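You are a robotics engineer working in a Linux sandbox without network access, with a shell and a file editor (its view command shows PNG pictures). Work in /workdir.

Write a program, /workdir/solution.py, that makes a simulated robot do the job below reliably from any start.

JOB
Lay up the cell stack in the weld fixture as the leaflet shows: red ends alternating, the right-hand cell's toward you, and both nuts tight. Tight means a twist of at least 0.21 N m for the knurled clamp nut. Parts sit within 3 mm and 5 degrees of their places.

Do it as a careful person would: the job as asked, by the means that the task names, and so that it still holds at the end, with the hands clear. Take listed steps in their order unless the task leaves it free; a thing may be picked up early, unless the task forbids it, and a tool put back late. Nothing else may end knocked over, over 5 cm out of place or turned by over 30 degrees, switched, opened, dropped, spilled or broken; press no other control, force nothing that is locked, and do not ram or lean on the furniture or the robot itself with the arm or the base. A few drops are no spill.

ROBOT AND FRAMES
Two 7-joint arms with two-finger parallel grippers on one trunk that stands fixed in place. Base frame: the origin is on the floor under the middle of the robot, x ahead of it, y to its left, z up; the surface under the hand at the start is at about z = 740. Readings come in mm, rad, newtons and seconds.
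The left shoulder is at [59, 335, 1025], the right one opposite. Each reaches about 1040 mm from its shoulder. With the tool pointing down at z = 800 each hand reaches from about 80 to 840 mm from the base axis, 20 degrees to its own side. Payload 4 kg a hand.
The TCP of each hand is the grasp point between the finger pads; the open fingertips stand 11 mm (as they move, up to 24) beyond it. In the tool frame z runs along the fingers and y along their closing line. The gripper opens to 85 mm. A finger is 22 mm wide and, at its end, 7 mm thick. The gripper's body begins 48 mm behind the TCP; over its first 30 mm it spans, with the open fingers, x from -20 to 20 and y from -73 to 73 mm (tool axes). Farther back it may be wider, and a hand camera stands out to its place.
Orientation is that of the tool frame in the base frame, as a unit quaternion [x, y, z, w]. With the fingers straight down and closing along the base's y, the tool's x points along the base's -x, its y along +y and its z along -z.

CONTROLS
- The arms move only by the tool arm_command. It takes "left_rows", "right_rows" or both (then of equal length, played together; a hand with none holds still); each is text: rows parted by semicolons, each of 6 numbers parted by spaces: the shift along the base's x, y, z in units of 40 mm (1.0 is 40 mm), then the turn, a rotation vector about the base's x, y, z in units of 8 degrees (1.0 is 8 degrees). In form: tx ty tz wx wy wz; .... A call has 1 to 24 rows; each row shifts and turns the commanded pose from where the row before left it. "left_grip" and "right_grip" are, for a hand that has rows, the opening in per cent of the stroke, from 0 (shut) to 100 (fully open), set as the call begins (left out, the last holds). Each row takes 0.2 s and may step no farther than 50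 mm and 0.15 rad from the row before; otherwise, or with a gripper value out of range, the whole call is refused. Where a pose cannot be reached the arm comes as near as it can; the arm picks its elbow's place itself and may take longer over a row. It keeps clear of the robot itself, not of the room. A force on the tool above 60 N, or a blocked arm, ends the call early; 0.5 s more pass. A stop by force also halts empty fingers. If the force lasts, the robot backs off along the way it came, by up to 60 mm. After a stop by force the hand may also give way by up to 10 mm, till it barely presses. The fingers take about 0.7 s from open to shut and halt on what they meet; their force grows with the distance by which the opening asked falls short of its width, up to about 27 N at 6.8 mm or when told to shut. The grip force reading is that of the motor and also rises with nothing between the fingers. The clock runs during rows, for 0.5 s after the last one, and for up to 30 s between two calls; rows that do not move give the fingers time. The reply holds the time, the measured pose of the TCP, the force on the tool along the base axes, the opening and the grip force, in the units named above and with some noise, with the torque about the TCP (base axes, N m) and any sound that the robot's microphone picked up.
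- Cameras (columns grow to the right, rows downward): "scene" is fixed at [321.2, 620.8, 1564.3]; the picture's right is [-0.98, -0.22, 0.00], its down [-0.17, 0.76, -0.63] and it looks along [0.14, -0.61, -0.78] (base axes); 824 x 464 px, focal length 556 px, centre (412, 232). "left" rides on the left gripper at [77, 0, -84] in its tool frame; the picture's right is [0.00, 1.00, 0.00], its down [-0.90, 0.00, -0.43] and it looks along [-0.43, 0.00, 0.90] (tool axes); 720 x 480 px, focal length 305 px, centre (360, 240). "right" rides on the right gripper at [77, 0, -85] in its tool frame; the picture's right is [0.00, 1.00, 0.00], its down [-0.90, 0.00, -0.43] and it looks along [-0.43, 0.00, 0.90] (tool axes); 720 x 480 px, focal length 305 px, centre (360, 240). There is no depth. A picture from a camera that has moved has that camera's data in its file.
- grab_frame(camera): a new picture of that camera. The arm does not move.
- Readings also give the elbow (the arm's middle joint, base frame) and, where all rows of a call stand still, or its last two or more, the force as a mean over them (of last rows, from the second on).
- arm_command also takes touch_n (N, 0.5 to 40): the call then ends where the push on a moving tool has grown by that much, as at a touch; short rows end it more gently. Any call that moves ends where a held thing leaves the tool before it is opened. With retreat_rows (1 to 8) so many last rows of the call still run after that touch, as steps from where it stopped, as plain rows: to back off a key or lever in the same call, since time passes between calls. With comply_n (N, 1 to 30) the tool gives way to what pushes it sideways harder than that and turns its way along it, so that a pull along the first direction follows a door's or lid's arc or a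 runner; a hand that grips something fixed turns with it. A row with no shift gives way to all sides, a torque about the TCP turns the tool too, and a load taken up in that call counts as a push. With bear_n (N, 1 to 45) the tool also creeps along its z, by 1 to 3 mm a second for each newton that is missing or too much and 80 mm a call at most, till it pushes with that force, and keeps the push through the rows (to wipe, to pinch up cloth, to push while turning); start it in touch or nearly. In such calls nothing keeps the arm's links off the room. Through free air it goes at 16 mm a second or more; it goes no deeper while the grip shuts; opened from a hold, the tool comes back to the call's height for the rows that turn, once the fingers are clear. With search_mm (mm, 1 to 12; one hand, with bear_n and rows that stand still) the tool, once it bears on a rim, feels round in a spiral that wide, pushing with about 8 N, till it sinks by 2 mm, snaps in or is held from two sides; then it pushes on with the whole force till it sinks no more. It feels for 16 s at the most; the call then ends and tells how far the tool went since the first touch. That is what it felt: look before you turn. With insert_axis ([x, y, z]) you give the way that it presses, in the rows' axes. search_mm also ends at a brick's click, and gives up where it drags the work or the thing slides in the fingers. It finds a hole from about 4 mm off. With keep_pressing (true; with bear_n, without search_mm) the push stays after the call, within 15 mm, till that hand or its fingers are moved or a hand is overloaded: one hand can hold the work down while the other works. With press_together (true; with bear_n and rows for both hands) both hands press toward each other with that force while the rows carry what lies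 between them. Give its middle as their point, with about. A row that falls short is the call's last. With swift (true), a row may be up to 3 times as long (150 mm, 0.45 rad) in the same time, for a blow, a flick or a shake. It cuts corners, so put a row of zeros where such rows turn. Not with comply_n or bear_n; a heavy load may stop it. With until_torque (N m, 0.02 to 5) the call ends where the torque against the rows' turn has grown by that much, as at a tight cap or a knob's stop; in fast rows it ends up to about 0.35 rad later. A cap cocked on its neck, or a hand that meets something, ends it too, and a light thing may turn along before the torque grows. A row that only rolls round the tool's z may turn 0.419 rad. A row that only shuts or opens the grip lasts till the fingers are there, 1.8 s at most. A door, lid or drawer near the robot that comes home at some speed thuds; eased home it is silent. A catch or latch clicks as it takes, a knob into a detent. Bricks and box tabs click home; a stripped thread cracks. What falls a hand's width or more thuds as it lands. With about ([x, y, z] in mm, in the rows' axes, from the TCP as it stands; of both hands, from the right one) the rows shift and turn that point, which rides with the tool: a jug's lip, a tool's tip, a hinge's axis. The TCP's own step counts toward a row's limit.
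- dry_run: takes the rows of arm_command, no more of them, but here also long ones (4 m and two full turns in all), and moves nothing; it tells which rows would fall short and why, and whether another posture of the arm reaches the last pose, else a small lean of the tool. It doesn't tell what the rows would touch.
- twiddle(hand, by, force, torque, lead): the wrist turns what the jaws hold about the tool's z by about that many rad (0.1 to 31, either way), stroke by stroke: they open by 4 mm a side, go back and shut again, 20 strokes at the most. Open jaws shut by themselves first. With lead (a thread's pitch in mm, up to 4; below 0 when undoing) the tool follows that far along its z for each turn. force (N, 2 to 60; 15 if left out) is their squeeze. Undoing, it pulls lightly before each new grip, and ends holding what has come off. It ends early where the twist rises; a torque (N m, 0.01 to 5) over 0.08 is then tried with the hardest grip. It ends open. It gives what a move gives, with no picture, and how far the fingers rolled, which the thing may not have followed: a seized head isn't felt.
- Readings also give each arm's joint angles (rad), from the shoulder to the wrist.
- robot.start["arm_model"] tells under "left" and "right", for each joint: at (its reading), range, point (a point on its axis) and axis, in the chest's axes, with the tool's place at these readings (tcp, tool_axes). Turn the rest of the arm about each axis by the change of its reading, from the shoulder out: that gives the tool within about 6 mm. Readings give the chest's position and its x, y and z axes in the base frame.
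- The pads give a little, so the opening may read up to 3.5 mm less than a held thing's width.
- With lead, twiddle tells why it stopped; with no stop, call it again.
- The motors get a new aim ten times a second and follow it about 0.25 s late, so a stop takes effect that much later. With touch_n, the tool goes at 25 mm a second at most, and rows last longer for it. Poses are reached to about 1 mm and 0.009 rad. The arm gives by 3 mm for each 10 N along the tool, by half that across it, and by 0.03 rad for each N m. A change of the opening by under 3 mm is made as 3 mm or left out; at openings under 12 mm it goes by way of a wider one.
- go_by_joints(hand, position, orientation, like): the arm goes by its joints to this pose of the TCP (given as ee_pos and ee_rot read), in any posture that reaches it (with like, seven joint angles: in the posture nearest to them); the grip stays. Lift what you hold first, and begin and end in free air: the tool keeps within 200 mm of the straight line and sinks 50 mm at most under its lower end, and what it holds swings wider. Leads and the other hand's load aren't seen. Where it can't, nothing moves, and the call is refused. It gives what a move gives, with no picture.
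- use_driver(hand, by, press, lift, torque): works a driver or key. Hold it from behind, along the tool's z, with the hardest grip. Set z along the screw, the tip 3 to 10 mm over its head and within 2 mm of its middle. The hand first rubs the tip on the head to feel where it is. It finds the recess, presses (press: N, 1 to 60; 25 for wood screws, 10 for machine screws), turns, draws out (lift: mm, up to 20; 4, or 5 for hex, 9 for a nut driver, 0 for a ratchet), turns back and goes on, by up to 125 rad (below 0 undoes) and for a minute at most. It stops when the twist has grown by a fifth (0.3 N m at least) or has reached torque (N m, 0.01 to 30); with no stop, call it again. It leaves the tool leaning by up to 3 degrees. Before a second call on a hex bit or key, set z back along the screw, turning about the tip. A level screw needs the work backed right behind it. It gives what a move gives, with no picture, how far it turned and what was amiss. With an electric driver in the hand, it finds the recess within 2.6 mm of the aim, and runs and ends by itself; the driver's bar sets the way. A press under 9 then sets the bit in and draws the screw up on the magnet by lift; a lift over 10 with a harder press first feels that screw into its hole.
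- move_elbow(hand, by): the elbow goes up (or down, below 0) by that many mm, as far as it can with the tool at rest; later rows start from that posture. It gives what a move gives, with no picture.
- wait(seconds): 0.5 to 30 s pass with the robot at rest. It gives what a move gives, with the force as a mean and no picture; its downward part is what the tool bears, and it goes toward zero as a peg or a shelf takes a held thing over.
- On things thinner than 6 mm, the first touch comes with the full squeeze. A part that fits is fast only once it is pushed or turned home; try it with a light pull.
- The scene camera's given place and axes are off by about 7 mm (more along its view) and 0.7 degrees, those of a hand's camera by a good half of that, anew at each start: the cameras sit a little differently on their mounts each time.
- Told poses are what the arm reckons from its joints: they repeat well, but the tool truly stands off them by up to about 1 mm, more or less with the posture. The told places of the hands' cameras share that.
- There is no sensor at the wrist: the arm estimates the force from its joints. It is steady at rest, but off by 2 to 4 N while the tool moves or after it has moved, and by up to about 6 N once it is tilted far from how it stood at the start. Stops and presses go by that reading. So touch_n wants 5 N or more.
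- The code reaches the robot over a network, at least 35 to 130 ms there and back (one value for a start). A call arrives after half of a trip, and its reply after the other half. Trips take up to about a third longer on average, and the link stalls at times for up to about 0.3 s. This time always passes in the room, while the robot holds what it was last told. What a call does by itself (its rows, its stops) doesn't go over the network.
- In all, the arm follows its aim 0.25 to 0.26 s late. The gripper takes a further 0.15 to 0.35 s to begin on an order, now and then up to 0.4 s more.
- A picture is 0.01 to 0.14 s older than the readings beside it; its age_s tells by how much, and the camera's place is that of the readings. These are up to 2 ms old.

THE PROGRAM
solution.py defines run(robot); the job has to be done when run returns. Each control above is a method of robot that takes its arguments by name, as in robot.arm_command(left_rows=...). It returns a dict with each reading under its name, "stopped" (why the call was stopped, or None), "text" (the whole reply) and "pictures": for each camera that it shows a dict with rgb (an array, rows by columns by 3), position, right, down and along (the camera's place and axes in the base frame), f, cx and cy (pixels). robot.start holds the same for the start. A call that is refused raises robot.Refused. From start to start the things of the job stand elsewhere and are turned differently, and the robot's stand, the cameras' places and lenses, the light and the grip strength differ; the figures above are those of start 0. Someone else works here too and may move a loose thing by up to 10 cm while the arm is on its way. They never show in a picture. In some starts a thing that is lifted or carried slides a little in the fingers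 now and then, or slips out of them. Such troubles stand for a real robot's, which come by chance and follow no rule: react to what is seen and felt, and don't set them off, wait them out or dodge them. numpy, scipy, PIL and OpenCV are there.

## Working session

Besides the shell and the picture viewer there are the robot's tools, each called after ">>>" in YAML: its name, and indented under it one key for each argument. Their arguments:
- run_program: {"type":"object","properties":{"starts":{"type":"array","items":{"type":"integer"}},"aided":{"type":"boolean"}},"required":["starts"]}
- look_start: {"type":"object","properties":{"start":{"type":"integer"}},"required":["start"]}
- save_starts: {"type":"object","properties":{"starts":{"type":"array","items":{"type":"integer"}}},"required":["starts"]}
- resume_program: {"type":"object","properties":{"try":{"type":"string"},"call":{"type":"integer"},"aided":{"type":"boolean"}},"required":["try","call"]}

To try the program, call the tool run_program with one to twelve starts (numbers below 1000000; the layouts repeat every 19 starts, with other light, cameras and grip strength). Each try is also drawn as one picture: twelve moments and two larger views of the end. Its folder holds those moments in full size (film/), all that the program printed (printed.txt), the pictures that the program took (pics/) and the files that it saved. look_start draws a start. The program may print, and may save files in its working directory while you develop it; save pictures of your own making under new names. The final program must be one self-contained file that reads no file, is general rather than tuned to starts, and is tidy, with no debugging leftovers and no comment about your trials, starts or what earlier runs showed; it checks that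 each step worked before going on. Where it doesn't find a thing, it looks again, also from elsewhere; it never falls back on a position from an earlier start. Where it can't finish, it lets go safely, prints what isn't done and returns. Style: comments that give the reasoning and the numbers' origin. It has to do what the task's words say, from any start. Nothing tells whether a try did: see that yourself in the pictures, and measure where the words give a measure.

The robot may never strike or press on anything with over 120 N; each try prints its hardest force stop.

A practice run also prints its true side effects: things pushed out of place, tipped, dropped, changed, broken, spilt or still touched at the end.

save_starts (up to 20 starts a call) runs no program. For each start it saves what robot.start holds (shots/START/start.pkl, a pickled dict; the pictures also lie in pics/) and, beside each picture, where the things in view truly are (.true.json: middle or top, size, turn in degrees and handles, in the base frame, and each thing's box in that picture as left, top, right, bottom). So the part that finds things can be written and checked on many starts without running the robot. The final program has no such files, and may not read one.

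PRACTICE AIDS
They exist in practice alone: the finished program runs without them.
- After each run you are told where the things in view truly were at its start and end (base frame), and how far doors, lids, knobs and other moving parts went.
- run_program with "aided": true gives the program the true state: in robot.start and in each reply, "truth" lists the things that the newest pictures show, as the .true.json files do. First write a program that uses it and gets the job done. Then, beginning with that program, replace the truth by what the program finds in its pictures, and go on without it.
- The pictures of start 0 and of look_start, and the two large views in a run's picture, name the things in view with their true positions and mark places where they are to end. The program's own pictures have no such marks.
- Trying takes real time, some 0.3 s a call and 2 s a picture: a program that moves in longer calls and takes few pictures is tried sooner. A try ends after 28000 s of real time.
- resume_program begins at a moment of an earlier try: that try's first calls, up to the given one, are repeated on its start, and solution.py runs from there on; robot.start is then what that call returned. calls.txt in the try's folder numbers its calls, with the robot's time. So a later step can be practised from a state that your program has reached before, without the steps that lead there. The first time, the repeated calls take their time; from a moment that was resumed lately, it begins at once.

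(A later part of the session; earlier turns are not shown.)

>>> run_program:
  starts: [54,55,56,57,58,59]
  aided: true

```text
start 54: the program ran to its end; ended at 2939 s after 1098 calls; force stops 0; side effects: none; picture: runs/036_start54/film.png
truly, at the start (base frame, mm): prismatic cell middle [582.0, 292.0, 793.0], turned -90.0 degrees; prismatic cell middle [582.0, 234.0, 793.0], turned -90.0 degrees; prismatic cell middle [582.0, 176.0, 793.0], turned -90.0 degrees; prismatic cell middle [582.0, 118.0, 793.0], turned -90.0 degrees; pressure plate middle [592.0, -245.0, 788.0], turned -90.0 degrees; pressure plate middle [592.0, -405.0, 788.0], turned -90.0 degrees; insulating separator middle [592.0, -284.0, 786.0], turned -90.0 degrees; insulating separator middle [592.0, -326.0, 786.0], turned -90.0 degrees; insulating separator middle [592.0, -364.0, 786.0], turned -90.0 degrees; busbar carrier middle [403.0, -344.0, 753.0], turned -92.0 degrees; bridge busbar middle [677.0, 350.0, 750.0], turned 119.0 degrees; bridge busbar middle [363.0, 132.0, 750.0], turned 75.0 degrees; bridge busbar middle [456.0, 319.0, 750.0], turned 104.0 degrees; black pole lug middle [707.0, -75.0, 751.0], turned 20.0 degrees; red pole lug middle [356.0, -153.0, 751.0], turned 103.0 degrees; knurled clamp nut middle [372.0, -29.0, 748.0], turned 78.0 degrees
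truly, at the end (base frame, mm): prismatic cell middle [548.0, -80.0, 801.0], turned -90.0 degrees; prismatic cell middle [548.0, -110.0, 801.0], turned 90.0 degrees; prismatic cell middle [546.0, -49.0, 801.0], turned 90.0 degrees; prismatic cell middle [548.0, -19.0, 801.0], turned -90.0 degrees; pressure plate middle [548.0, -1.0, 796.0], turned -90.0 degrees; pressure plate middle [547.0, -128.0, 796.0], turned -90.0 degrees; insulating separator middle [546.0, -65.0, 794.0], turned -90.0 degrees; insulating separator middle [548.0, -35.0, 794.0], turned -90.0 degrees; insulating separator middle [547.0, -95.0, 794.0], turned -90.0 degrees; busbar carrier middle [547.0, -65.0, 858.0], turned -90.0 degrees; bridge busbar middle [492.0, -64.0, 859.0], turned 90.0 degrees; bridge busbar middle [602.0, -35.0, 859.0], turned 89.0 degrees; bridge busbar middle [602.0, -96.0, 859.0], turned 89.0 degrees; black pole lug middle [720.0, -287.0, 749.0], turned 90.0 degrees; red pole lug middle [492.0, -110.0, 860.0], turned 89.0 degrees; knurled clamp nut middle [547.0, 31.0, 862.0], turned 72.0 degrees
Trouble: the separator slipped out of the fingers
Trouble: the left arm fell short of its aim
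Trouble: the pressure plate slipped out of the fingers
Trouble: the left plate does not sit right
Trouble: the cell slipped out of the fingers
Trouble: the clamp nut slipped out of the fingers
Trouble: the black pole lug slipped out of the fingers
Trouble: the black pole lug had to be pushed from where it lay
Trouble: the black pole lug could not be taken as it lay
Trouble: the black pole lug could not be taken as it lay
Trouble: the black pole lug could not be taken as it lay
Trouble: the black pole lug could not be taken as it lay
Trouble: the black pole lug could not be taken as it lay
Trouble: the black pole lug could not be taken as it lay
Trouble: the black pole lug could not be taken as it lay
Giving up: a step could not be finished
Not in place: black lug

start 55: the program ran to its end; ended at 2211 s after 1003 calls; force stops 0; side effects: none; picture: runs/036_start55/film.png
truly, at the start (base frame, mm): prismatic cell middle [426.0, 279.0, 787.0], turned -64.0 degrees; prismatic cell middle [482.0, 134.0, 793.0], turned -90.0 degrees; prismatic cell middle [482.0, 76.0, 793.0], turned -90.0 degrees; prismatic cell middle [482.0, 18.0, 793.0], turned -90.0 degrees; pressure plate middle [492.0, -345.0, 788.0], turned -90.0 degrees; pressure plate middle [492.0, -505.0, 788.0], turned -90.0 degrees; insulating separator middle [492.0, -384.0, 786.0], turned -90.0 degrees; insulating separator middle [492.0, -426.0, 786.0], turned -90.0 degrees; insulating separator middle [492.0, -464.0, 786.0], turned -90.0 degrees; busbar carrier middle [289.0, -408.0, 753.0], turned -91.0 degrees; bridge busbar middle [299.0, 175.0, 750.0], turned -67.0 degrees; bridge busbar middle [249.0, 58.0, 750.0], turned 82.0 degrees; bridge busbar middle [343.0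, 17.0, 750.0], turned 66.0 degrees; black pole lug middle [616.0, 66.0, 751.0], turned 14.0 degrees; red pole lug middle [599.0, -167.0, 751.0], turned 68.0 degrees; knurled clamp nut middle [287.0, -130.0, 748.0], turned -161.0 degrees
truly, at the end (base frame, mm): prismatic cell middle [446.0, -119.0, 801.0], turned -90.0 degrees; prismatic cell middle [448.0, -180.0, 801.0], turned -90.0 degrees; prismatic cell middle [447.0, -211.0, 801.0], turned 90.0 degrees; prismatic cell middle [446.0, -150.0, 801.0], turned 90.0 degrees; pressure plate middle [447.0, -101.0, 796.0], turned -90.0 degrees; pressure plate middle [447.0, -228.0, 796.0], turned -90.0 degrees; insulating separator middle [447.0, -195.0, 794.0], turned -90.0 degrees; insulating separator middle [447.0, -165.0, 794.0], turned -90.0 degrees; insulating separator middle [447.0, -135.0, 794.0], turned -90.0 degrees; busbar carrier middle [447.0, -164.0, 858.0], turned -90.0 degrees; bridge busbar middle [393.0, -163.0, 859.0], turned -90.0 degrees; bridge busbar middle [503.0, -195.0, 859.0], turned 90.0 degrees; bridge busbar middle [503.0, -134.0, 859.0], turned 89.0 degrees; black pole lug middle [393.0, -118.0, 860.0], turned -86.0 degrees; red pole lug middle [391.0, -209.0, 860.0], turned 93.0 degrees; knurled clamp nut middle [447.0, -69.0, 862.0], turned 9.0 degrees
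Trouble: the separator slipped out of the fingers
Trouble: the pressure plate slipped out of the fingers
Trouble: the cell slipped out of the fingers
Trouble: the clamp nut slipped out of the fingers
Trouble: the clamp nut had to be pushed from where it lay
Trouble: the clamp nut had to be pushed from where it lay
Trouble: the clamp nut had to be pushed from where it lay
Trouble: the clamp nut is no longer where it was
Trouble: the black pole lug slipped out of the fingers
The stack is laid up and both nuts are tight.

start 56: the program ran to its end; ended at 1486 s after 577 calls; force stops 0; side effects: none; picture: runs/036_start56/film.png
truly, at the start (base frame, mm): prismatic cell middle [417.0, 407.0, 787.0], turned -127.0 degrees; prismatic cell middle [532.0, 234.0, 793.0], turned -90.0 degrees; prismatic cell middle [532.0, 176.0, 793.0], turned -90.0 degrees; prismatic cell middle [532.0, 118.0, 793.0], turned -90.0 degrees; pressure plate middle [542.0, -245.0, 788.0], turned -90.0 degrees; pressure plate middle [542.0, -405.0, 788.0], turned -90.0 degrees; insulating separator middle [542.0, -284.0, 786.0], turned -90.0 degrees; insulating separator middle [542.0, -326.0, 786.0], turned -90.0 degrees; insulating separator middle [542.0, -364.0, 786.0], turned -90.0 degrees; busbar carrier middle [347.0, -301.0, 753.0], turned -90.0 degrees; bridge busbar middle [646.0, 360.0, 750.0], turned 66.0 degrees; bridge busbar middle [406.0, 178.0, 750.0], turned 171.0 degrees; bridge busbar middle [337.0, -65.0, 750.0], turned 83.0 degrees; black pole lug middle [289.0, 191.0, 751.0], turned 98.0 degrees; red pole lug middle [359.0, 233.0, 751.0], turned 20.0 degrees; knurled clamp nut middle [322.0, 66.0, 748.0], turned -62.0 degrees
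truly, at the end (base frame, mm): prismatic cell middle [497.0, -80.0, 801.0], turned -90.0 degrees; prismatic cell middle [498.0, -111.0, 801.0], turned 90.0 degrees; prismatic cell middle [497.0, -50.0, 801.0], turned 90.0 degrees; prismatic cell middle [623.0, 293.0, 769.0], turned 0.0 degrees; pressure plate middle [497.0, -128.0, 796.0], turned -90.0 degrees; pressure plate middle [497.0, -1.0, 796.0], turned -90.0 degrees; insulating separator middle [498.0, -65.0, 794.0], turned 90.0 degrees; insulating separator middle [497.0, -34.0, 794.0], turned -90.0 degrees; insulating separator middle [498.0, -95.0, 794.0], turned -90.0 degrees; busbar carrier middle [347.0, -301.0, 753.0], turned -90.0 degrees; bridge busbar middle [646.0, 360.0, 750.0], turned 66.0 degrees; bridge busbar middle [406.0, 178.0, 750.0], turned 171.0 degrees; bridge busbar middle [337.0, -65.0, 750.0], turned 83.0 degrees; black pole lug middle [289.0, 191.0, 751.0], turned 98.0 degrees; red pole lug middle [359.0, 233.0, 751.0], turned 20.0 degrees; knurled clamp nut middle [322.0, 66.0, 748.0], turned -62.0 degrees
Trouble: the separator slipped out of the fingers
Trouble: the separator slipped out of the fingers
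Trouble: the separator slipped out of the fingers
Trouble: the pressure plate slipped out of the fingers
Trouble: the pressure plate slipped out of the fingers
Trouble: the cell slipped out of the fingers
Trouble: the cell had to be pushed from where it lay
Trouble: the cell had to be pushed from where it lay
Trouble: the cell had to be pushed from where it lay
Trouble: the cell had to be pushed from where it lay
Trouble: the cell had to be pushed from where it lay
Trouble: the cell had to be pushed from where it lay
Trouble: the cell had to be pushed from where it lay
Trouble: the cell had to be pushed from where it lay
Giving up: a step could not be finished
Not in place: cell 4 from the right, carrier, left nut, right nut, far left bridge, far right bridge, near bridge, black lug, red lug

start 57: the program ran to its end; ended at 2266 s after 880 calls; force stops 0; side effects: none; picture: runs/036_start57/film.png
truly, at the start (base frame, mm): prismatic cell middle [632.0, 242.0, 793.0], turned -90.0 degrees; prismatic cell middle [632.0, 184.0, 793.0], turned -90.0 degrees; prismatic cell middle [632.0, 126.0, 793.0], turned -90.0 degrees; prismatic cell middle [632.0, 68.0, 793.0], turned -90.0 degrees; pressure plate middle [642.0, -295.0, 788.0], turned -90.0 degrees; pressure plate middle [642.0, -455.0, 788.0], turned -90.0 degrees; insulating separator middle [642.0, -334.0, 786.0], turned -90.0 degrees; insulating separator middle [642.0, -376.0, 786.0], turned -90.0 degrees; insulating separator middle [642.0, -414.0, 786.0], turned -90.0 degrees; busbar carrier middle [460.0, -378.0, 753.0], turned -84.0 degrees; bridge busbar middle [610.0, 348.0, 750.0], turned 39.0 degrees; bridge busbar middle [417.0, 140.0, 750.0], turned -61.0 degrees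; bridge busbar middle [411.0, 274.0, 750.0], turned -160.0 degrees; black pole lug middle [503.0, 74.0, 751.0], turned 20.0 degrees; red pole lug middle [395.0, 18.0, 751.0], turned -57.0 degrees; knurled clamp nut middle [446.0, -43.0, 748.0], turned -20.0 degrees
truly, at the end (base frame, mm): prismatic cell middle [597.0, -69.0, 801.0], turned -90.0 degrees; prismatic cell middle [598.0, -100.0, 801.0], turned 90.0 degrees; prismatic cell middle [597.0, -160.0, 801.0], turned 90.0 degrees; pressure plate middle [597.0, -51.0, 796.0], turned -90.0 degrees; pressure plate middle [597.0, -178.0, 796.0], turned -90.0 degrees; insulating separator middle [597.0, -115.0, 794.0], turned -90.0 degrees; insulating separator middle [597.0, -84.0, 794.0], turned -90.0 degrees; insulating separator middle [597.0, -145.0, 794.0], turned -90.0 degrees; busbar carrier middle [598.0, -115.0, 858.0], turned -90.0 degrees; bridge busbar middle [543.0, -115.0, 859.0], turned 90.0 degrees; bridge busbar middle [653.0, -85.0, 859.0], turned -91.0 degrees; bridge busbar middle [652.0, -146.0, 859.0], turned -90.0 degrees; black pole lug middle [377.0, 7.0, 751.0], turned 89.0 degrees; knurled clamp nut middle [597.0, -19.0, 862.0], turned -107.0 degrees
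Trouble: the separator slipped out of the fingers
Trouble: the pressure plate slipped out of the fingers
Trouble: the cell slipped out of the fingers
Trouble: the cell slipped out of the fingers
Trouble: the clamp nut slipped out of the fingers
Trouble: the clamp nut is no longer where it was
Trouble: the black pole lug slipped out of the fingers
Trouble: the black pole lug had to be pushed from where it lay
Trouble: the black pole lug had to be pushed from where it lay
Trouble: the black pole lug had to be pushed from where it lay
Trouble: the black pole lug had to be pushed from where it lay
Trouble: the black pole lug had to be pushed from where it lay
Trouble: the black pole lug had to be pushed from where it lay
Trouble: the black pole lug had to be pushed from where it lay
Trouble: the black pole lug had to be pushed from where it lay
Giving up: a step could not be finished
Not in place: black lug

start 58: the program ran to its end; ended at 1890 s after 841 calls; force stops 0; side effects: none; picture: runs/036_start58/film.png
truly, at the start (base frame, mm): prismatic cell middle [554.0, 355.0, 792.0], turned -24.0 degrees; prismatic cell middle [532.0, 234.0, 793.0], turned -90.0 degrees; prismatic cell middle [532.0, 176.0, 793.0], turned -90.0 degrees; prismatic cell middle [532.0, 118.0, 793.0], turned -90.0 degrees; pressure plate middle [542.0, -245.0, 788.0], turned -90.0 degrees; pressure plate middle [542.0, -405.0, 788.0], turned -90.0 degrees; insulating separator middle [542.0, -284.0, 786.0], turned -90.0 degrees; insulating separator middle [542.0, -326.0, 786.0], turned -90.0 degrees; insulating separator middle [542.0, -364.0, 786.0], turned -90.0 degrees; busbar carrier middle [354.0, -333.0, 753.0], turned -93.0 degrees; bridge busbar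 middle [373.0, 255.0, 750.0], turned 132.0 degrees; bridge busbar middle [349.0, 101.0, 750.0], turned 25.0 degrees; bridge busbar middle [362.0, 158.0, 750.0], turned 16.0 degrees; black pole lug middle [286.0, -5.0, 751.0], turned 89.0 degrees; red pole lug middle [284.0, 212.0, 751.0], turned 40.0 degrees; knurled clamp nut middle [315.0, -98.0, 748.0], turned 169.0 degrees
truly, at the end (base frame, mm): prismatic cell middle [497.0, -80.0, 801.0], turned -90.0 degrees; prismatic cell middle [496.0, -50.0, 801.0], turned 90.0 degrees; prismatic cell middle [496.0, -20.0, 801.0], turned -90.0 degrees; pressure plate middle [496.0, -1.0, 796.0], turned -90.0 degrees; pressure plate middle [497.0, -128.0, 796.0], turned -90.0 degrees; insulating separator middle [498.0, -65.0, 799.0], turned -90.0 degrees; insulating separator middle [497.0, -35.0, 794.0], turned -90.0 degrees; busbar carrier middle [496.0, -65.0, 858.0], turned -90.0 degrees; bridge busbar middle [551.0, -96.0, 859.0], turned 90.0 degrees; bridge busbar middle [552.0, -35.0, 859.0], turned 90.0 degrees; bridge busbar middle [441.0, -65.0, 859.0], turned 90.0 degrees; black pole lug middle [442.0, -20.0, 860.0], turned 91.0 degrees; red pole lug middle [442.0, -110.0, 860.0], turned 90.0 degrees; knurled clamp nut middle [497.0, 31.0, 862.0], turned 80.0 degrees; hex key middle [522.0, 615.0, 796.0], turned 0.0 degrees; coding peg middle [422.0, 615.0, 765.0], turned -90.0 degrees
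Trouble: the separator slipped out of the fingers
Trouble: the pressure plate slipped out of the fingers
Trouble: the cell slipped out of the fingers
Trouble: the clamp nut slipped out of the fingers
solution.py:2512: UserWarning: Gimbal lock detected. Setting third angle to zero since it is not possible to uniquely determine all angles.
  self.advance(places)
Trouble: the clamp nut had to be pushed from where it lay
Trouble: the black pole lug slipped out of the fingers
The stack is laid up and both nuts are tight.

start 59: the program ran to its end; ended at 2063 s after 903 calls; force stops 0; side effects: none; picture: runs/036_start59/film.png
truly, at the start (base frame, mm): prismatic cell middle [600.0, 392.0, 787.0], turned -77.0 degrees; prismatic cell middle [682.0, 234.0, 793.0], turned -90.0 degrees; prismatic cell middle [682.0, 176.0, 793.0], turned -90.0 degrees; prismatic cell middle [667.0, 74.0, 787.0], turned -90.0 degrees; pressure plate middle [692.0, -245.0, 788.0], turned -90.0 degrees; pressure plate middle [692.0, -405.0, 788.0], turned -90.0 degrees; insulating separator middle [692.0, -284.0, 786.0], turned -90.0 degrees; insulating separator middle [692.0, -326.0, 786.0], turned -90.0 degrees; insulating separator middle [692.0, -364.0, 786.0], turned -90.0 degrees; busbar carrier middle [495.0, -438.0, 753.0], turned -102.0 degrees; bridge busbar middle [524.0, 96.0, 750.0], turned -120.0 degrees; bridge busbar middle [466.0, 41.0, 750.0], turned 85.0 degrees; bridge busbar middle [786.0, -97.0, 750.0], turned 145.0 degrees; black pole lug middle [497.0, 201.0, 751.0], turned -24.0 degrees; red pole lug middle [455.0, 125.0, 751.0], turned -40.0 degrees; knurled clamp nut middle [515.0, -36.0, 748.0], turned -140.0 degrees
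truly, at the end (base frame, mm): prismatic cell middle [646.0, -50.0, 801.0], turned 90.0 degrees; prismatic cell middle [648.0, -80.0, 801.0], turned -90.0 degrees; prismatic cell middle [647.0, -111.0, 801.0], turned 90.0 degrees; prismatic cell middle [648.0, -20.0, 801.0], turned -90.0 degrees; pressure plate middle [646.0, -1.0, 796.0], turned 90.0 degrees; pressure plate middle [646.0, -129.0, 796.0], turned -90.0 degrees; insulating separator middle [646.0, -65.0, 794.0], turned 90.0 degrees; insulating separator middle [647.0, -35.0, 794.0], turned -90.0 degrees; insulating separator middle [647.0, -96.0, 794.0], turned -90.0 degrees; busbar carrier middle [648.0, -65.0, 858.0], turned -90.0 degrees; bridge busbar middle [703.0, -95.0, 859.0], turned -90.0 degrees; bridge busbar middle [703.0, -35.0, 859.0], turned 90.0 degrees; bridge busbar middle [593.0, -64.0, 859.0], turned 90.0 degrees; black pole lug middle [592.0, -19.0, 860.0], turned -90.0 degrees; red pole lug middle [593.0, -110.0, 860.0], turned -89.0 degrees; knurled clamp nut middle [647.0, -161.0, 862.0], turned -32.0 degrees
Trouble: the separator slipped out of the fingers
Trouble: the fingers did not shut on the separator as they should
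Trouble: the separator slipped out of the fingers
Trouble: the separator slipped out of the fingers
Trouble: the separator slipped out of the fingers
Trouble: the pressure plate slipped out of the fingers
Trouble: the cell slipped out of the fingers
Trouble: the clamp nut slipped out of the fingers
Trouble: the bridge busbar slipped out of the fingers
Trouble: the black pole lug slipped out of the fingers
The stack is laid up and both nuts are tight.
```

```bash
cd /workdir/dev; ls; wc -l p[0-9]*.py; ls ../ | head -50; cat lg2.sh
```

```text
base.py
build.py
cases.pkl
cv.py
dimfit.py
dims.py
e1.py
e2.py
e3.py
e4.py
e5.py
ed.py
ed2.py
fall.py
lg.sh
lg2.sh
lib.py
lint.py
mkresume.py
mont.py
old_p20.txt
p10_core.py
p20_shape.py
p30_kinds.py
p40_view.py
p50_hand.py
p60_bench.py
p65_fallen.py
p70_plan.py
p80_job.py
p90_dbg.py
replay.py
resume_extra.py
t1.py
t10.py
t11.py
t12.py
t13.py
t14.py
t15.py
t2.py
t20.py
t21.py
t22.py
t23.py
t24.py
t25.py
t26.py
t27.py
t28.py
t29.py
t3.py
t30.py
t31.py
t32.py
t33.py
t34.py
t35.py
t36.py
t37.py
t4.py
t40.py
t41.py
t42.py
t43.py
t43b.py
t44.py
t45.py
t46.py
t47.py
t48.py
t49.py
t5.py
t50.py
t51.py
t52.py
t53.py
t54.py
t55.py
t56.py
t57.py
t58.py
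t59.py
t6.py
t60.py
t61.py
t62.py
t63.py
t64.py
t65.py
t66.py
t67.py
t68.py
t7.py
t70.py
t71.py
t72.py
t73.py
t74.py
t75.py
t8.py
t9.py
tape.py
tb.sh
tp.py
tx.py
v0.py
v1.py
x_drop.py
x_farm.py
x_one.py
x_piv.py
x_post.py
    73 p10_core.py
   208 p20_shape.py
   280 p30_kinds.py
   150 p40_view.py
   242 p50_hand.py
   313 p60_bench.py
   179 p65_fallen.py
   503 p70_plan.py
   602 p80_job.py
    83 p90_dbg.py
  2633 total
bak
dev
pics
runs
shots
solution.py
start0
v
#!/bin/bash
# lg2.sh RUN from to : filtered log
grep -v "  new\|spot\|  rack\|calibrated\|anchor\|  held\|hover\|inspect\|not allowed\|TRUTH gauge\|in hand" ../runs/$1/log.txt | awk -F'[][ ]' -v a=$2 -v b=$3 '$2>=a && $2<=b' | cut -c1-${4:-220}
```

```bash
cd /workdir/dev; cat p80*.py
```

```text
# ---------------------------------------------------------------- the job

class Job:
    def __init__(self, robot):
        self.robot = robot
        self.hands = [Hand(robot, 'right'), Hand(robot, 'left')]
        self.bench = Bench()
        self.steps = make_steps()
        self.places = [place for step in self.steps for place in step]
        self.fixture = None
        self.busy = None        # the hand that is out over the bench
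        self.move = None        # the move that it is making
        self.in_vain = 0        # searches in a row that found nothing

    # ------------------------------------------------------------ looking round

    def park(self, hand):
        hand.travel(hand.rest, OPEN)

    def other(self, hand):
        return self.hands[hand is self.hands[0]]

    def use(self, hand):
        """Only one hand is over the bench at a time."""
        if self.busy is not hand:
            self.park(self.other(hand))
        self.busy = hand
        if hand.twisted:
            self.park(hand)

    def look(self, hand, target, height, yaw, lean=0.0):
        """A picture of a point. It is of use even if the arm doesn't quite get there."""
        self.use(hand)
        for more in range(0, 200, 30):
            T = hand.overlooking(target, height + more, yaw, lean)
            if not self.bench.of(LEAFLET) or clearance([T], (OPEN,), solids(self.bench.others())) > 8:
                break
        with contextlib.suppress(Trouble):
            hand.travel(T, OPEN)
        return hand.picture()

    def spot_fixture(self, views):
        """The fixture's rough pose from these pictures, or else from new ones of the bench."""
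        stations = [(hand, np.array([x, 150 * hand.sign, BENCH_Z])) for x in (550, 400, 700) for hand in self.hands]
        while True:
            found = [one for view in views for one in guesses(view, FIXTURE, BENCH_Z, np.arange(-28, 29, 4), 1)]
            log('spot', [(round(s, 2), show(T)) for s, T in found])  # dbg
            if found:
                return max(found, key=lambda one: one[0])[1]
            if not stations:
                raise Trouble('the weld fixture is not to be seen')
            views = [self.look(*stations.pop(0), 380, 0)]

    def calibrate(self, hand, T):
        """Measures a hand's camera against the fixture, seen from three sides. A right fit
        meets about 0.7 of the edges."""
        for turn in (0, 15, 30):
            views = [self.look(hand, carry(T, (0, 0, 30)), 260, hand.sign * (yaw + turn), lean)
                     for yaw, lean in ((5, 15), (90, 0), (180, -20))]
            errors, T, quality = calibrate(views, self.spot_fixture(views[::-1][:1 + turn]))
            log('calibrated', hand.side, errors, quality, show(T))  # dbg
            if quality > 0.5:
                break
        else:
            raise Trouble('the weld fixture could not be measured')
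        if self.fixture is None:
            self.fixture = Thing(FIXTURE, pose((*T[:2, 3], BENCH_Z), yaw_of(T)), loose=False)
            self.bench.things.append(self.fixture)
        hand.errors = np.r_[errors, self.fixture.pose[:3, 3] - T[:3, 3]]
        for view in views:
            view.correct(hand.errors)
        return views

    def sweep(self, hand, turn=0):
        """Pictures of a hand's half of the bench: behind the fixture, the rack, and the front."""
        s, middle = hand.sign, self.fixture.pose[:3, 3]
        back, front = ((200, 420), (420, 170)) if s > 0 else ((0, -260), (-290, -60))
        stations = [((120, y, 0), 320, 180 - turn, -22) for y in back] + [((40, 270 * s, 50), 290, 5 + turn, 0)]
        stations += [((-150, y, 0), 320, 5 + turn, -8) for y in front]
        return [self.look(hand, middle + at, height, s * yaw, lean) for at, height, yaw, lean in stations]

    def survey(self):
        T = self.spot_fixture([View(self.robot.start['pictures'][hand.side], OPEN, hand.errors) for hand in self.hands])
        views = []
        for hand in self.hands:
            views += self.calibrate(hand, T) + self.sweep(hand)
            T = self.fixture.pose
        self.bench.take_in(views)
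        for rack in RACKS:
            self.bench.add_rack(rack, views)
        self.bench.find_leaflet()
        for hand in self.hands:
            hand.far_x = T[0, 3] + 120
        for kind in self.bench.missing():
            self.search(kind)

    def search_round(self, kind, near):
        """Looks at a spot from four sides for a missing thing, standing or fallen. A true sighting
        of a fallen one scores 0.3 to 0.6, others up to 0.2; one far off the spot is looked at again.
        After searches in vain, it looks from other sides and tries for weaker sightings too."""
        for last in (False, True):
            hand = min(self.hands, key=lambda hand: norm(hand.shoulder - near) - 120 * (hand is self.busy))
            views = [self.look(hand, near, 280, hand.sign * (yaw - 15 * self.in_vain), 11) for yaw in (275, 185, 95, 5)]
            self.bench.take_in(views)
            self.bench.find_leaflet()
            if kind not in self.bench.missing():
                return
            score, thing = fallen_sighting(views, kind, self.bench, near, 180)
            log('  sighting', kind.name, near, round(score, 2), show(thing.pose), 'TRUTH', true_near(views[-1].truth, kind, thing.pose) or true_all(views[-1].truth, kind))  # dbg
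            if score > 0.26 - 0.04 * self.in_vain and (last or norm(thing.middle[:2] - near[:2]) < 70):
                self.bench.things.append(thing)
                return
            if score < 0.15:
                return
            near = np.r_[thing.middle[:2], BENCH_Z]

    def search(self, kind):
        """Looks for a missing thing where one was lost, and then all over the bench."""
        bench = self.bench
        for _ in range(3):
            if bench.lost[kind] and kind in bench.missing():
                self.search_round(kind, bench.lost[kind].pop())
        for turn in (0, 70):
            if kind in bench.missing():
                views = [view for hand in self.hands for view in self.sweep(hand, turn + 20 * self.in_vain)]
                bench.take_in(views)
                for spot in hunches(views, kind, bench):
                    if kind in bench.missing():
                        self.search_round(kind, spot)
        bench.lost[kind].clear()

    # ------------------------------------------------------------ taking up

    def inspect(self, move):
        """Looks at a standing thing from close above, and tells whether all there is as was planned for."""
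        hand, thing = move.hand, move.thing
        before, known = thing.pose, list(self.bench.things)
        yaw = hand.numbers(pick_pose(hand, move.grasp, before))[5]
        # From a little to one side, a tall thing shows its face, and with that its lean.
        aside = pose(yaw=yaw)[:3, 1] * (55 if thing.kind.height > 50 else 0)
        aside *= np.sign(aside @ (hand.shoulder - thing.top))
        thing.views = [self.look(hand, thing.top + aside, 200, yaw, min(max(move.grasp.lean, -12), 12))]
        self.bench.check(thing.views, thing, close=True)
        self.bench.take_in(thing.views)
        change = inv(before) @ thing.pose
        log('  inspect', self.bench.things == known, show(change))  # dbg
        return self.bench.things == known and norm(change[:3, 3]) < 5 and norm(turn_of(change)) < 5

    def approach(self, move):
        """Brings the open fingers close to a thing, and measures it once more from there."""
        hand, grasp, thing = move.hand, move.grasp, move.thing
        kind, views = thing.kind, thing.views
        self.bench.stir(thing)
        hand.travel(pick_pose(hand, grasp, thing.pose) @ grasp.way[0], opening(grasp.span, PICK_PLAY))
        close = hand.picture()
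        spread = (1.5, 1.5, 1.5, 1, 1, 1) if move.rescue else known_spread(kind)
        T, edges = settle([*views, close], kind, thing.pose, spread, 2.5, self.bench.others(thing))
        log('  hover', edges, round(colour_at(close, kind, T, True), 2), show(inv(thing.pose) @ T), show(T))  # dbg
        # Metal mirrors the black gripper from here, so edges have to tell: 0.4 or more are met if it is there.
        if edges[-1] < 0.22 and not move.rescue and self.bench.uncovered(close, thing).mean() > 0.7:
            raise Trouble('the %s is no longer where it was' % kind.name)
        thing.pose = move.origin = T

    def grab(self, move):
        """Feels the open fingers round a thing, and shuts them."""
        hand, grasp, thing = move.hand, move.grasp, move.thing
        tool = pick_pose(hand, grasp, thing.pose)
        way = [tool @ step for step in grasp.way]
        hand.move(way[0] @ pose(-3 * grasp.out))
        for n, goal in enumerate(way[1:]):
            if hand.feel(goal, 15.0 if n else 7.0) and (inv(goal) @ hand.tool)[:3, 3] @ grasp.out > 2.5:
                hand.move(way[0])
                raise Trouble('the fingers met something beside the %s' % thing.kind.name)
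            log('  way', bool(hand.reply['stopped']), show(inv(goal) @ hand.tool), hand.force) if move.rescue else 0  # dbg
        if grasp.sink and not hand.reply['stopped']:
            hand.feel(way[-1] @ pose(-grasp.sink * grasp.out), 5.0, 1.0)
        hand.grip(0)
        log('  gripped', hand.width, hand.reply[hand.side + '_finger_force'], hand.force, show(inv(tool) @ hand.tool))  # dbg
        # On these hard things the pads give by 1 mm at the most; a bridge may also turn between them.
        if not grasp.width - (4 if thing.kind is BRIDGE else 2) < hand.width < grasp.span + 2.5:
            self.back_out(move)
            raise Trouble('the fingers did not shut on the %s as they should' % thing.kind.name)
        hand.hold = grasp.squared(grasp.pose @ inv(thing.pose @ grasp.pick) @ hand.tool)
        hand.load, hand.held_width, thing.loose = thing, min(hand.width, grasp.width), False

    def back_out(self, move):
        """Leaves a thing as it was, after the fingers have shut on it."""
        hand, grasp = move.hand, move.grasp
        hand.load = None
        hand.grip(opening(max(grasp.span, hand.width), PICK_PLAY))
        hand.move(hand.aim @ grasp.way[0])

    def lift(self, move):
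        """A fallen thing may be caught under something, so it is lifted by feel."""
        hand, thing = move.hand, move.thing
        if not move.rescue:
            hand.move(shifted(hand.aim, 30 * Z), 10.0)
            return
        planner, start = Planner(self.hands, self.bench, thing), hand.aim
        if hand.feel(shifted(start, planner.way_out(move.grasp)), 16 + 10 * thing.kind.mass):
            hand.feel(start)
            self.back_out(move)
            thing.loose = True
            raise Trouble('the %s is caught on something' % thing.kind.name)
        note('lifted', move, hand.picture())  # dbg
        move.origin = planner.refuge(hand, move.grasp, move.origin)

    def stand_up(self, move):
        hand, arc = move.hand, rising(move.origin)
        hand.follow([hand.aim] + swung(arc, hand.hold, move.swing))
        self.let_go(move, arc[-1])

    def shove(self, thing):
        """Pushes a thing that the fingers can't get round, if there is a way to."""
        for cost, hand, width, first, last, press in Planner(self.hands, self.bench, thing).pushes()[:12]:
            self.use(hand)
            if hand.allows([hand.aloft(first), first, last, hand.aloft(last)]):
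                log('SHOVE', thing.kind.name, hand.side, round(cost, 1), width, press, hand.numbers(first), hand.numbers(last))  # dbg
                self.bench.snags.append(first)
                self.bench.stir(thing)
                hand.travel(shifted(first, 30 * Z), width)
                if press:
                    hand.feel(shifted(first, -32 * Z))
                    hand.command(hand.line(shifted(hand.aim, (last - first)[:3, 3]), 3.0), bear_n=press)
                elif not hand.feel(first):
                    hand.feel(last, 14 + 10 * thing.kind.mass)
                log('  shoved', hand.reply['stopped'], hand.numbers(hand.aim), hand.force)  # dbg
                thing.pose = shifted(thing.pose, (hand.tool - first)[:3, 3] * (1, 1, 0))
                self.bench.forget(thing)
                # Where the tool was aimed shows only once it is free again.
                hand.command(hand.line(shifted(hand.aim, 20 * Z if press else 6 * unit((first - last)[:3, 3])), 8.0))
                hand.aim = hand.tool
                hand.move(hand.aloft(hand.aim), 15.0)
                raise Trouble('the %s had to be pushed from where it lay' % thing.kind.name)

    # ------------------------------------------------------------ handing over

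    def meet(self, move):
        """Holds the thing out where the other hand can take it, and gives that hand's move."""
        giver, taker = move.hand, self.other(move.hand)
        planner = Planner(self.hands, self.bench, move.thing)
        for _, T, taking in planner.meetings(giver, giver.hold, giver.width, planner.takings(taker, move.place))[:12]:
            take, leave = T @ taking.grasp.pose, taking.goal @ taking.grasp.pose
            log('  meeting', show(T), gshow(taking.grasp), giver.numbers(T @ giver.hold), taker.numbers(take))  # dbg
            if giver.allows([giver.aloft(giver.aim), T @ giver.hold]):
                giver.travel(T @ giver.hold)
                if taker.allows([take @ pose((0, 0, -100)), take]):
                    taking.origin = planner.refuge(taker, taking.grasp, move.origin)
                    return taking
        raise Trouble('the %s could not be handed over' % move.thing.kind.name)

    def hand_over(self, move):
        """Gives the thing to the other hand. As it may have swung in the first one, it is
        measured from there and from two places on the other's way."""
        taking = self.meet(move)
        giver, taker, thing, grasp = move.hand, taking.hand, move.thing, taking.grasp
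        views, fingers = [giver.picture()], [(make_fingers(giver.width), giver.tool)]
        take = thing.pose @ grasp.pose
        aside = -60 * np.sign((inv(take) @ giver.tool @ pose((0, 0, -100)))[1, 3])
        try:
            for go, step, reach in ((taker.travel, pose((0, aside, -100)), 10), (taker.move, grasp.way[0] @ pose(10 * grasp.out), 3)):
                go(thing.pose @ grasp.pose @ step, width=grasp.width + 20)
                views.append(taker.picture())
                thing.pose, edges = tumbled_fit(views, thing.kind, thing.pose, reach, fingers)
                log('  offered', round(edges, 2), show(inv(giver.tool @ inv(giver.hold)) @ thing.pose), 'TRUTH', true_near(views[-1].truth, thing.kind, thing.pose))  # dbg
            giver.hold = inv(thing.pose) @ giver.tool
            self.grab(taking)
        except Trouble:
            self.withdraw(taker)
            raise
        self.busy, self.move, giver.load = taker, taking, None
        giver.grip(opening(move.grasp.width, 20))
        self.withdraw(giver)
        return taking
< truncated lines 277-315 >
...e([view], anchor.kind, anchor.pose, (1, 1, 1, 0.1, 0.1, 0.2), 2, self.bench.others(anchor),
                             pose(carry(anchor.pose, (0, 0, 60 * (anchor.kind is FIXTURE)))))
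        seen = T @ inv(self.fixture.pose @ pose((0, 0, CARRIER_Z * (anchor.kind is CARRIER)))) @ move.goal
        log('  anchor', round(edges, 2), show(inv(move.goal) @ seen), 'miss', show(inv(seen) @ move.thing.pose))  # dbg
        return seen

    def let_go(self, move, T, loose=True):
        """Opens the fingers from a thing that is to rest at T, and draws them off it."""
        hand, grasp = move.hand, move.grasp
        move.thing.pose, move.thing.loose, hand.load = T, loose, None
        hand.grip(opening(grasp.width, PUT_PLAY))
        hand.move(shifted(hand.aim, (grasp.depth + 10) * (T @ grasp.side)[:3, 2]), 8.0)

    def set_down(self, move, T):
        """Sets a thing on the mat, or back in its rack, and lets go when that bears it."""
        hand = move.hand
        hand.travel(shifted(T @ hand.hold, 45 * Z))
        self.gauge(move, hand.picture())
        hand.move(shifted(T @ hand.hold, 35 * Z))
        hand.feel(shifted(T @ hand.hold, -4 * Z))
        log('  set down', show(inv(T) @ hand.tool @ inv(hand.hold)), hand.force)  # dbg
        self.let_go(move, T)

    def line_up(self, move, offset):
        """Brings the thing to just over its guides, and gives its goal as seen from there."""
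        hand, entry = move.hand, move.place.entry
        # A sheet first stops where the camera sees its foot against the fixture's plain floor.
        first = (move.goal @ move.grasp.frame)[:3, :3] @ ((35, 0, 30) if move.thing.kind in SHEETS else (0, 0, 20))
        hand.travel(shifted(move.goal @ hand.hold, first + entry * Z))
        self.gauge(move, hand.picture())
        seen = shifted(move.goal, offset)
        # Small moves end up to 1 mm off, so it closes in till one ends well.
        for height in (12, 8, 5, 3):
            hand.move(shifted(seen @ hand.hold, (entry + height) * Z))
            seen = shifted(self.sight(move), offset)
            miss = inv(seen) @ move.thing.pose
            if height < 12 and norm(miss[:2, 3]) < 0.5 and tilt_of(miss) < 0.5:
                break
        return seen

    def insert(self, move):
        """Feeds a thing into its place by feel. If it catches, it is lifted, measured again and
        tried a little to one side."""
        hand, place, kind = move.hand, move.place, move.thing.kind
        obstacles = solids(self.bench.others(move.thing))
        widths = move.grasp.width, opening(move.grasp.width, PUT_PLAY)
        for n, (dx, dy) in enumerate(((0, 0), (0, 0), (0, 0.8), (0, -0.8), (1.2, 0), (-1.2, 0), (2.5, 0), (-2.5, 0))):
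            if kind in (*SHEETS, CELL) and (n in (1, 4) or n == 0 and move.rescue):
                self.witness(move)
            seen = self.line_up(move, (dx, dy, 0))
            # Beside a neighbour the fingers can't follow a cell to the floor; it slides the last bit.
            short = next((z for z in range(25) if kind is not CELL
                          or clearance([shifted(move.goal @ hand.hold, z * Z)], widths, obstacles) > 1), 25)
            hand.feel(shifted(seen @ hand.hold, (short or -3) * Z), 8.0)
            left = (inv(seen) @ hand.tool @ inv(hand.hold))[2, 3]
            log('  fed', bool(hand.reply['stopped']), 'short', short, show(inv(seen) @ hand.tool @ inv(hand.hold)), hand.force)  # dbg
            if left < short + min(place.entry / 2, 6):
                break
            log('  CAUGHT')  # dbg
            hand.move(shifted(hand.aim, (place.entry + 20 - left) * Z), 8.0)
        else:
            raise Trouble('the %s did not go in' % place.name)
        place.move = move
        if kind is NUT:
            self.tighten(move)
        self.let_go(move, shifted(move.goal, -place.thread * Z), loose=False)

    def twiddle(self, hand, by, torque):
        """Turns a nut down, and tells whether the twist rose. The stud is M8, so 1.25 mm a turn."""
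        hand.call(self.robot.twiddle, hand=hand.side, by=by, force=20, torque=torque, lead=1.25)
        hand.aim = hand.tool
        log('  twiddle', torque, hand.reply.get('fingers rolled'), hand.reply['stopped'], hand.numbers(hand.aim))  # dbg
        return bool(hand.reply['stopped'])

    def tighten(self, move):
        """Spins a nut down till it stops twice running at 0.3 N m. As the wrist's reading of a twist
        can be 0.2 N m off, it then gets a last turn up to 0.45 N m or till the pads slip."""
        hand, stops = move.hand, []
        hand.load = None
        tight = shifted(move.goal @ move.grasp.pose, -move.place.thread * Z)
        while len(stops) < 8 and stops[-2:] != [True, True]:
            stops.append(self.twiddle(hand, 31, 0.3))
            # The open fingers go back onto the stud's axis, 3 mm up for the turns of the next call.
            level = pose(tight[:3, 3] + 3 * Z, yaw_of(hand.aim)) @ DOWN
            hand.follow([hand.aim, level, level])
        self.twiddle(hand, 1.5, 0.45)

    def press(self, move):
        """Pushes a thing that stands proud down into its guides, one finger each side of its middle."""
        hand, thing = move.hand, move.thing
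        tools = [thing.pose @ pose((0, 0, thing.kind.height + fingertip(45)), yaw_of(move.grasp.side) + turn) @ DOWN
                 for turn in (90, -90)]
        tool = min(tools, key=lambda tool: strain(hand, tool, thing.kind))
        hand.travel(shifted(tool, 8 * Z), 45)
        hand.feel(shifted(tool, (move.goal[2, 3] - thing.pose[2, 3] - 4) * Z), 14.0)
        hand.move(shifted(hand.aim, 25 * Z))

    def seated(self, move):
        """Looks whether a thing sits in its place, and measures it."""
        hand, thing, place = move.hand, move.thing, move.place
        seat = min(place.seats(self.fixture.pose), key=lambda T: norm(turn_of(inv(T) @ thing.pose)))
        self.use(hand)
        yaw = hand.numbers(move.goal @ move.grasp.pose)[5]
        thing.views = [self.look(hand, thing.top + pose(yaw=yaw)[:3, 1] * aside, 170, yaw) for aside in (-45, 45)]
        return self.bench.seated(thing, seat, place.entry + place.thread)

    def confirm(self, move):
        """Checks a thing in its place, and helps it home if it stands proud. If it doesn't get
        there, it counts as loose again."""
        place, thing = move.place, move.thing
        for attempt in range(3):
            if self.seated(move):
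                thing.views = []
                return
            over = norm(thing.pose[:2, 3] - move.goal[:2, 3]) < 4
            if thing not in self.bench.things or not over or thing.kind in BUSBARS or attempt == 2:
                break
            if thing.kind is NUT:
                move.hand.travel(thing.pose @ move.grasp.pose, opening(move.grasp.width, PICK_PLAY))
                self.tighten(move)
            else:
                self.press(move)
        place.move, place.doubts, thing.loose = None, place.doubts + 1, True
        raise Trouble('the %s does not sit right' % place.name)

    # ------------------------------------------------------------ the steps

    def choose(self, moves):
        """The cheapest of the moves that the arm's joints allow."""
        for move in sorted(moves, key=lambda move: move.cost)[:12]:
            hand, take, leave = move.hand, pick_pose(move.hand, move.grasp, move.thing.pose), move.goal @ move.grasp.pose
            self.use(hand)
            up, over = (hand.aloft(shifted(T, (CLEAR_Z - at[2, 3]) * Z)) for T, at in ((take, move.thing.pose), (leave, move.goal)))
            onward = [up, over, shifted(leave, (move.place.entry + 15 if move.place else 15) * Z), leave]
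            if move.grasp.use == 'raise':
                onward = swung(rising(move.thing.pose), move.grasp.pose, move.swing)[5::5]
            if hand.allows([hand.aloft(take), take] + onward[:1 if move.relay else None]):
                return move
            log('  not allowed', hand.side, hand.numbers(take), hand.numbers(leave))  # dbg
        return None

    def best_move(self, planners, place):
        """A move in two parts takes longer, so it is weighed only where the direct ones are awkward."""
        moves = [move for planner in planners for move in planner.direct(place)]
        return (self.choose([move for move in moves if move.cost < AWKWARD])
                or self.choose([move for move in moves if move.cost >= AWKWARD]
                               + [move for planner in planners for move in planner.indirect(place)]))

    def find(self, places):
        """Searches for what has been lost, and for what is needed next if there is none."""
        bench, kinds = self.bench, [place.kind for place in places]
        for kind in bench.missing():
            if bench.lost[kind] or kind is kinds[0] and not bench.loose(kind):
                self.search(kind)
        self.in_vain = 0 if any(map(bench.loose, kinds)) else self.in_vain + 1
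        if self.in_vain:
            raise Trouble('no %s was found' % kinds[0].name)

    def adopt(self, places):
        """A thing may have dropped right into its place; then it only has to be checked there."""
        for place in places:
            for thing in self.bench.loose(place.kind):
                if place.doubts < 2 and place.guides(thing, self.fixture.pose):
                    for move in sorted(Planner(self.hands, self.bench, thing).arrivals(place), key=lambda move: move.cost):
                        log('ADOPT', place.name, show(thing.pose))  # dbg
                        place.move, thing.pose, thing.loose = move, move.goal, False
                        self.confirm(move)
                        return True
        return False

    def plan(self, places):
        """The next move toward filling one of these places. What has fallen may be in the way of
        the rest, so it goes first if it can."""
        bench = self.bench
        planners = functools.lru_cache(None)(lambda thing: Planner(self.hands, bench, thing))
        for thing in hemmed_in(self.hands, bench, self.fixture.pose, self.places) if places[0].kind not in SMALL else ():
            place = next(place for place in self.places if place.kind is thing.kind)
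            move = self.choose(planners(thing).staging(place)) or self.choose(planners(thing).clearing())
            if move:
                return move
            if thing.fallen:
                self.shove(thing)
        for fallen, place in itertools.product((True, False), places):
            move = self.best_move([planners(thing) for thing in bench.loose(place.kind) if thing.fallen == fallen], place)
            if move:
                return move
        thing = max((thing for place in places for thing in bench.loose(place.kind)), key=lambda thing: thing.fallen * thing.middle[2])
        move = self.choose(planners(thing).clearing())
        if move:
            return move
        if thing.fallen or thing.kind not in SHEETS:
            self.shove(thing)
        bench.forget(thing)
        raise Trouble('the %s could not be taken as it lay' % thing.kind.name)

    def advance(self, places):
        """Makes one move toward filling one of these places."""
        self.find(places)
        if self.adopt(places):
            return
        move = self.move = self.plan(places)
        log(move.place.name if move.place else 'STAGE ' + move.thing.kind.name, 'RESCUE' * move.rescue, 'RELAY' * move.relay, move.hand.side, 'cost %.1f' % move.cost, gshow(move.grasp), show(move.thing.pose), '->', show(move.goal))  # dbg
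        if not move.rescue and not self.inspect(move):
            return
        # The try is held against this grasp till it has succeeded, so that another is chosen next.
        self.bench.snags.append(pick_pose(move.hand, move.grasp, move.thing.pose))
        self.approach(move)
        self.grab(move)
        if move.grasp.use == 'raise':
            self.stand_up(move)
            return
        self.lift(move)
        if move.relay:
            move = self.hand_over(move)
        if move.place:
            self.insert(move)
            self.confirm(move)
        else:
            self.set_down(move, move.goal)
        self.bench.snags.pop()

    def tidy_up(self):
        """After each move, done or not: what is still held is put down, and what has left the
        fingers, or lies and may have been stirred by them, will have to be found again."""
        hand, move, self.move = self.busy, self.move, None
        if hand.load and not hand.lost_load():
            with contextlib.suppress(Trouble):
                self.set_down(move, move.origin)
        held, hand.load = hand.load, None
        if held and not hand.lost_load():
            # The arm can't get there, so the thing is lowered onto whatever is under it.
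            hand.feel(shifted(hand.aim, (BENCH_Z - hand.aim[2, 3]) * Z))
            hand.grip(opening(hand.width, PICK_PLAY))
        if held:
            held.pose = hand.tool @ inv(hand.hold)
        for thing in [thing for thing in self.bench.things if thing is held or thing.fallen and not thing.views]:
            self.bench.forget(thing)

    def work(self, step):
        """Fills the places of one step. They are all looked at again if there was trouble meanwhile,
        and in the last step, whose parts only lie in their windows."""
        troubles, doubtful = 0, list(step) * (step is self.steps[-1])
        for _ in range(8 * len(step) + MOST_TROUBLES):
            snapshot(self)  # dbg
            places = [place for place in step if not place.move]
            if not places and not doubtful:
                return
            try:
                if places:
                    self.advance(places)
                else:
                    self.confirm(doubtful.pop().move)
            except Trouble as trouble:
                print('Trouble:', trouble)
                log('TROUBLE', trouble)  # dbg
                troubles, doubtful = troubles + 1, list(step)
            self.tidy_up()
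            if troubles > MOST_TROUBLES or self.in_vain > 2:
                break
        raise Trouble('a step could not be finished')

    def do(self):
        try:
            self.survey()
            for step in self.steps:
                self.work(step)
        except Trouble as trouble:
            print('Giving up:', trouble)
        for hand in self.hands:
            with contextlib.suppress(Trouble):
                self.park(hand)
        left = [place.name for place in self.places if not place.move]
        print('Not in place: ' + ', '.join(left) if left else 'The stack is laid up and both nuts are tight.')


MOST_TROUBLES = 15      # in one step


def run(robot):
    robot = Recorder(robot)  # dbg
    try:  # dbg
        Job(robot).do()  # dbg
    except Exception:  # dbg
        import traceback; log(traceback.format_exc()); print('CRASH')  # dbg
    finally:  # dbg
        robot.save()  # dbg
    return  # dbg
    Job(robot).do()
```

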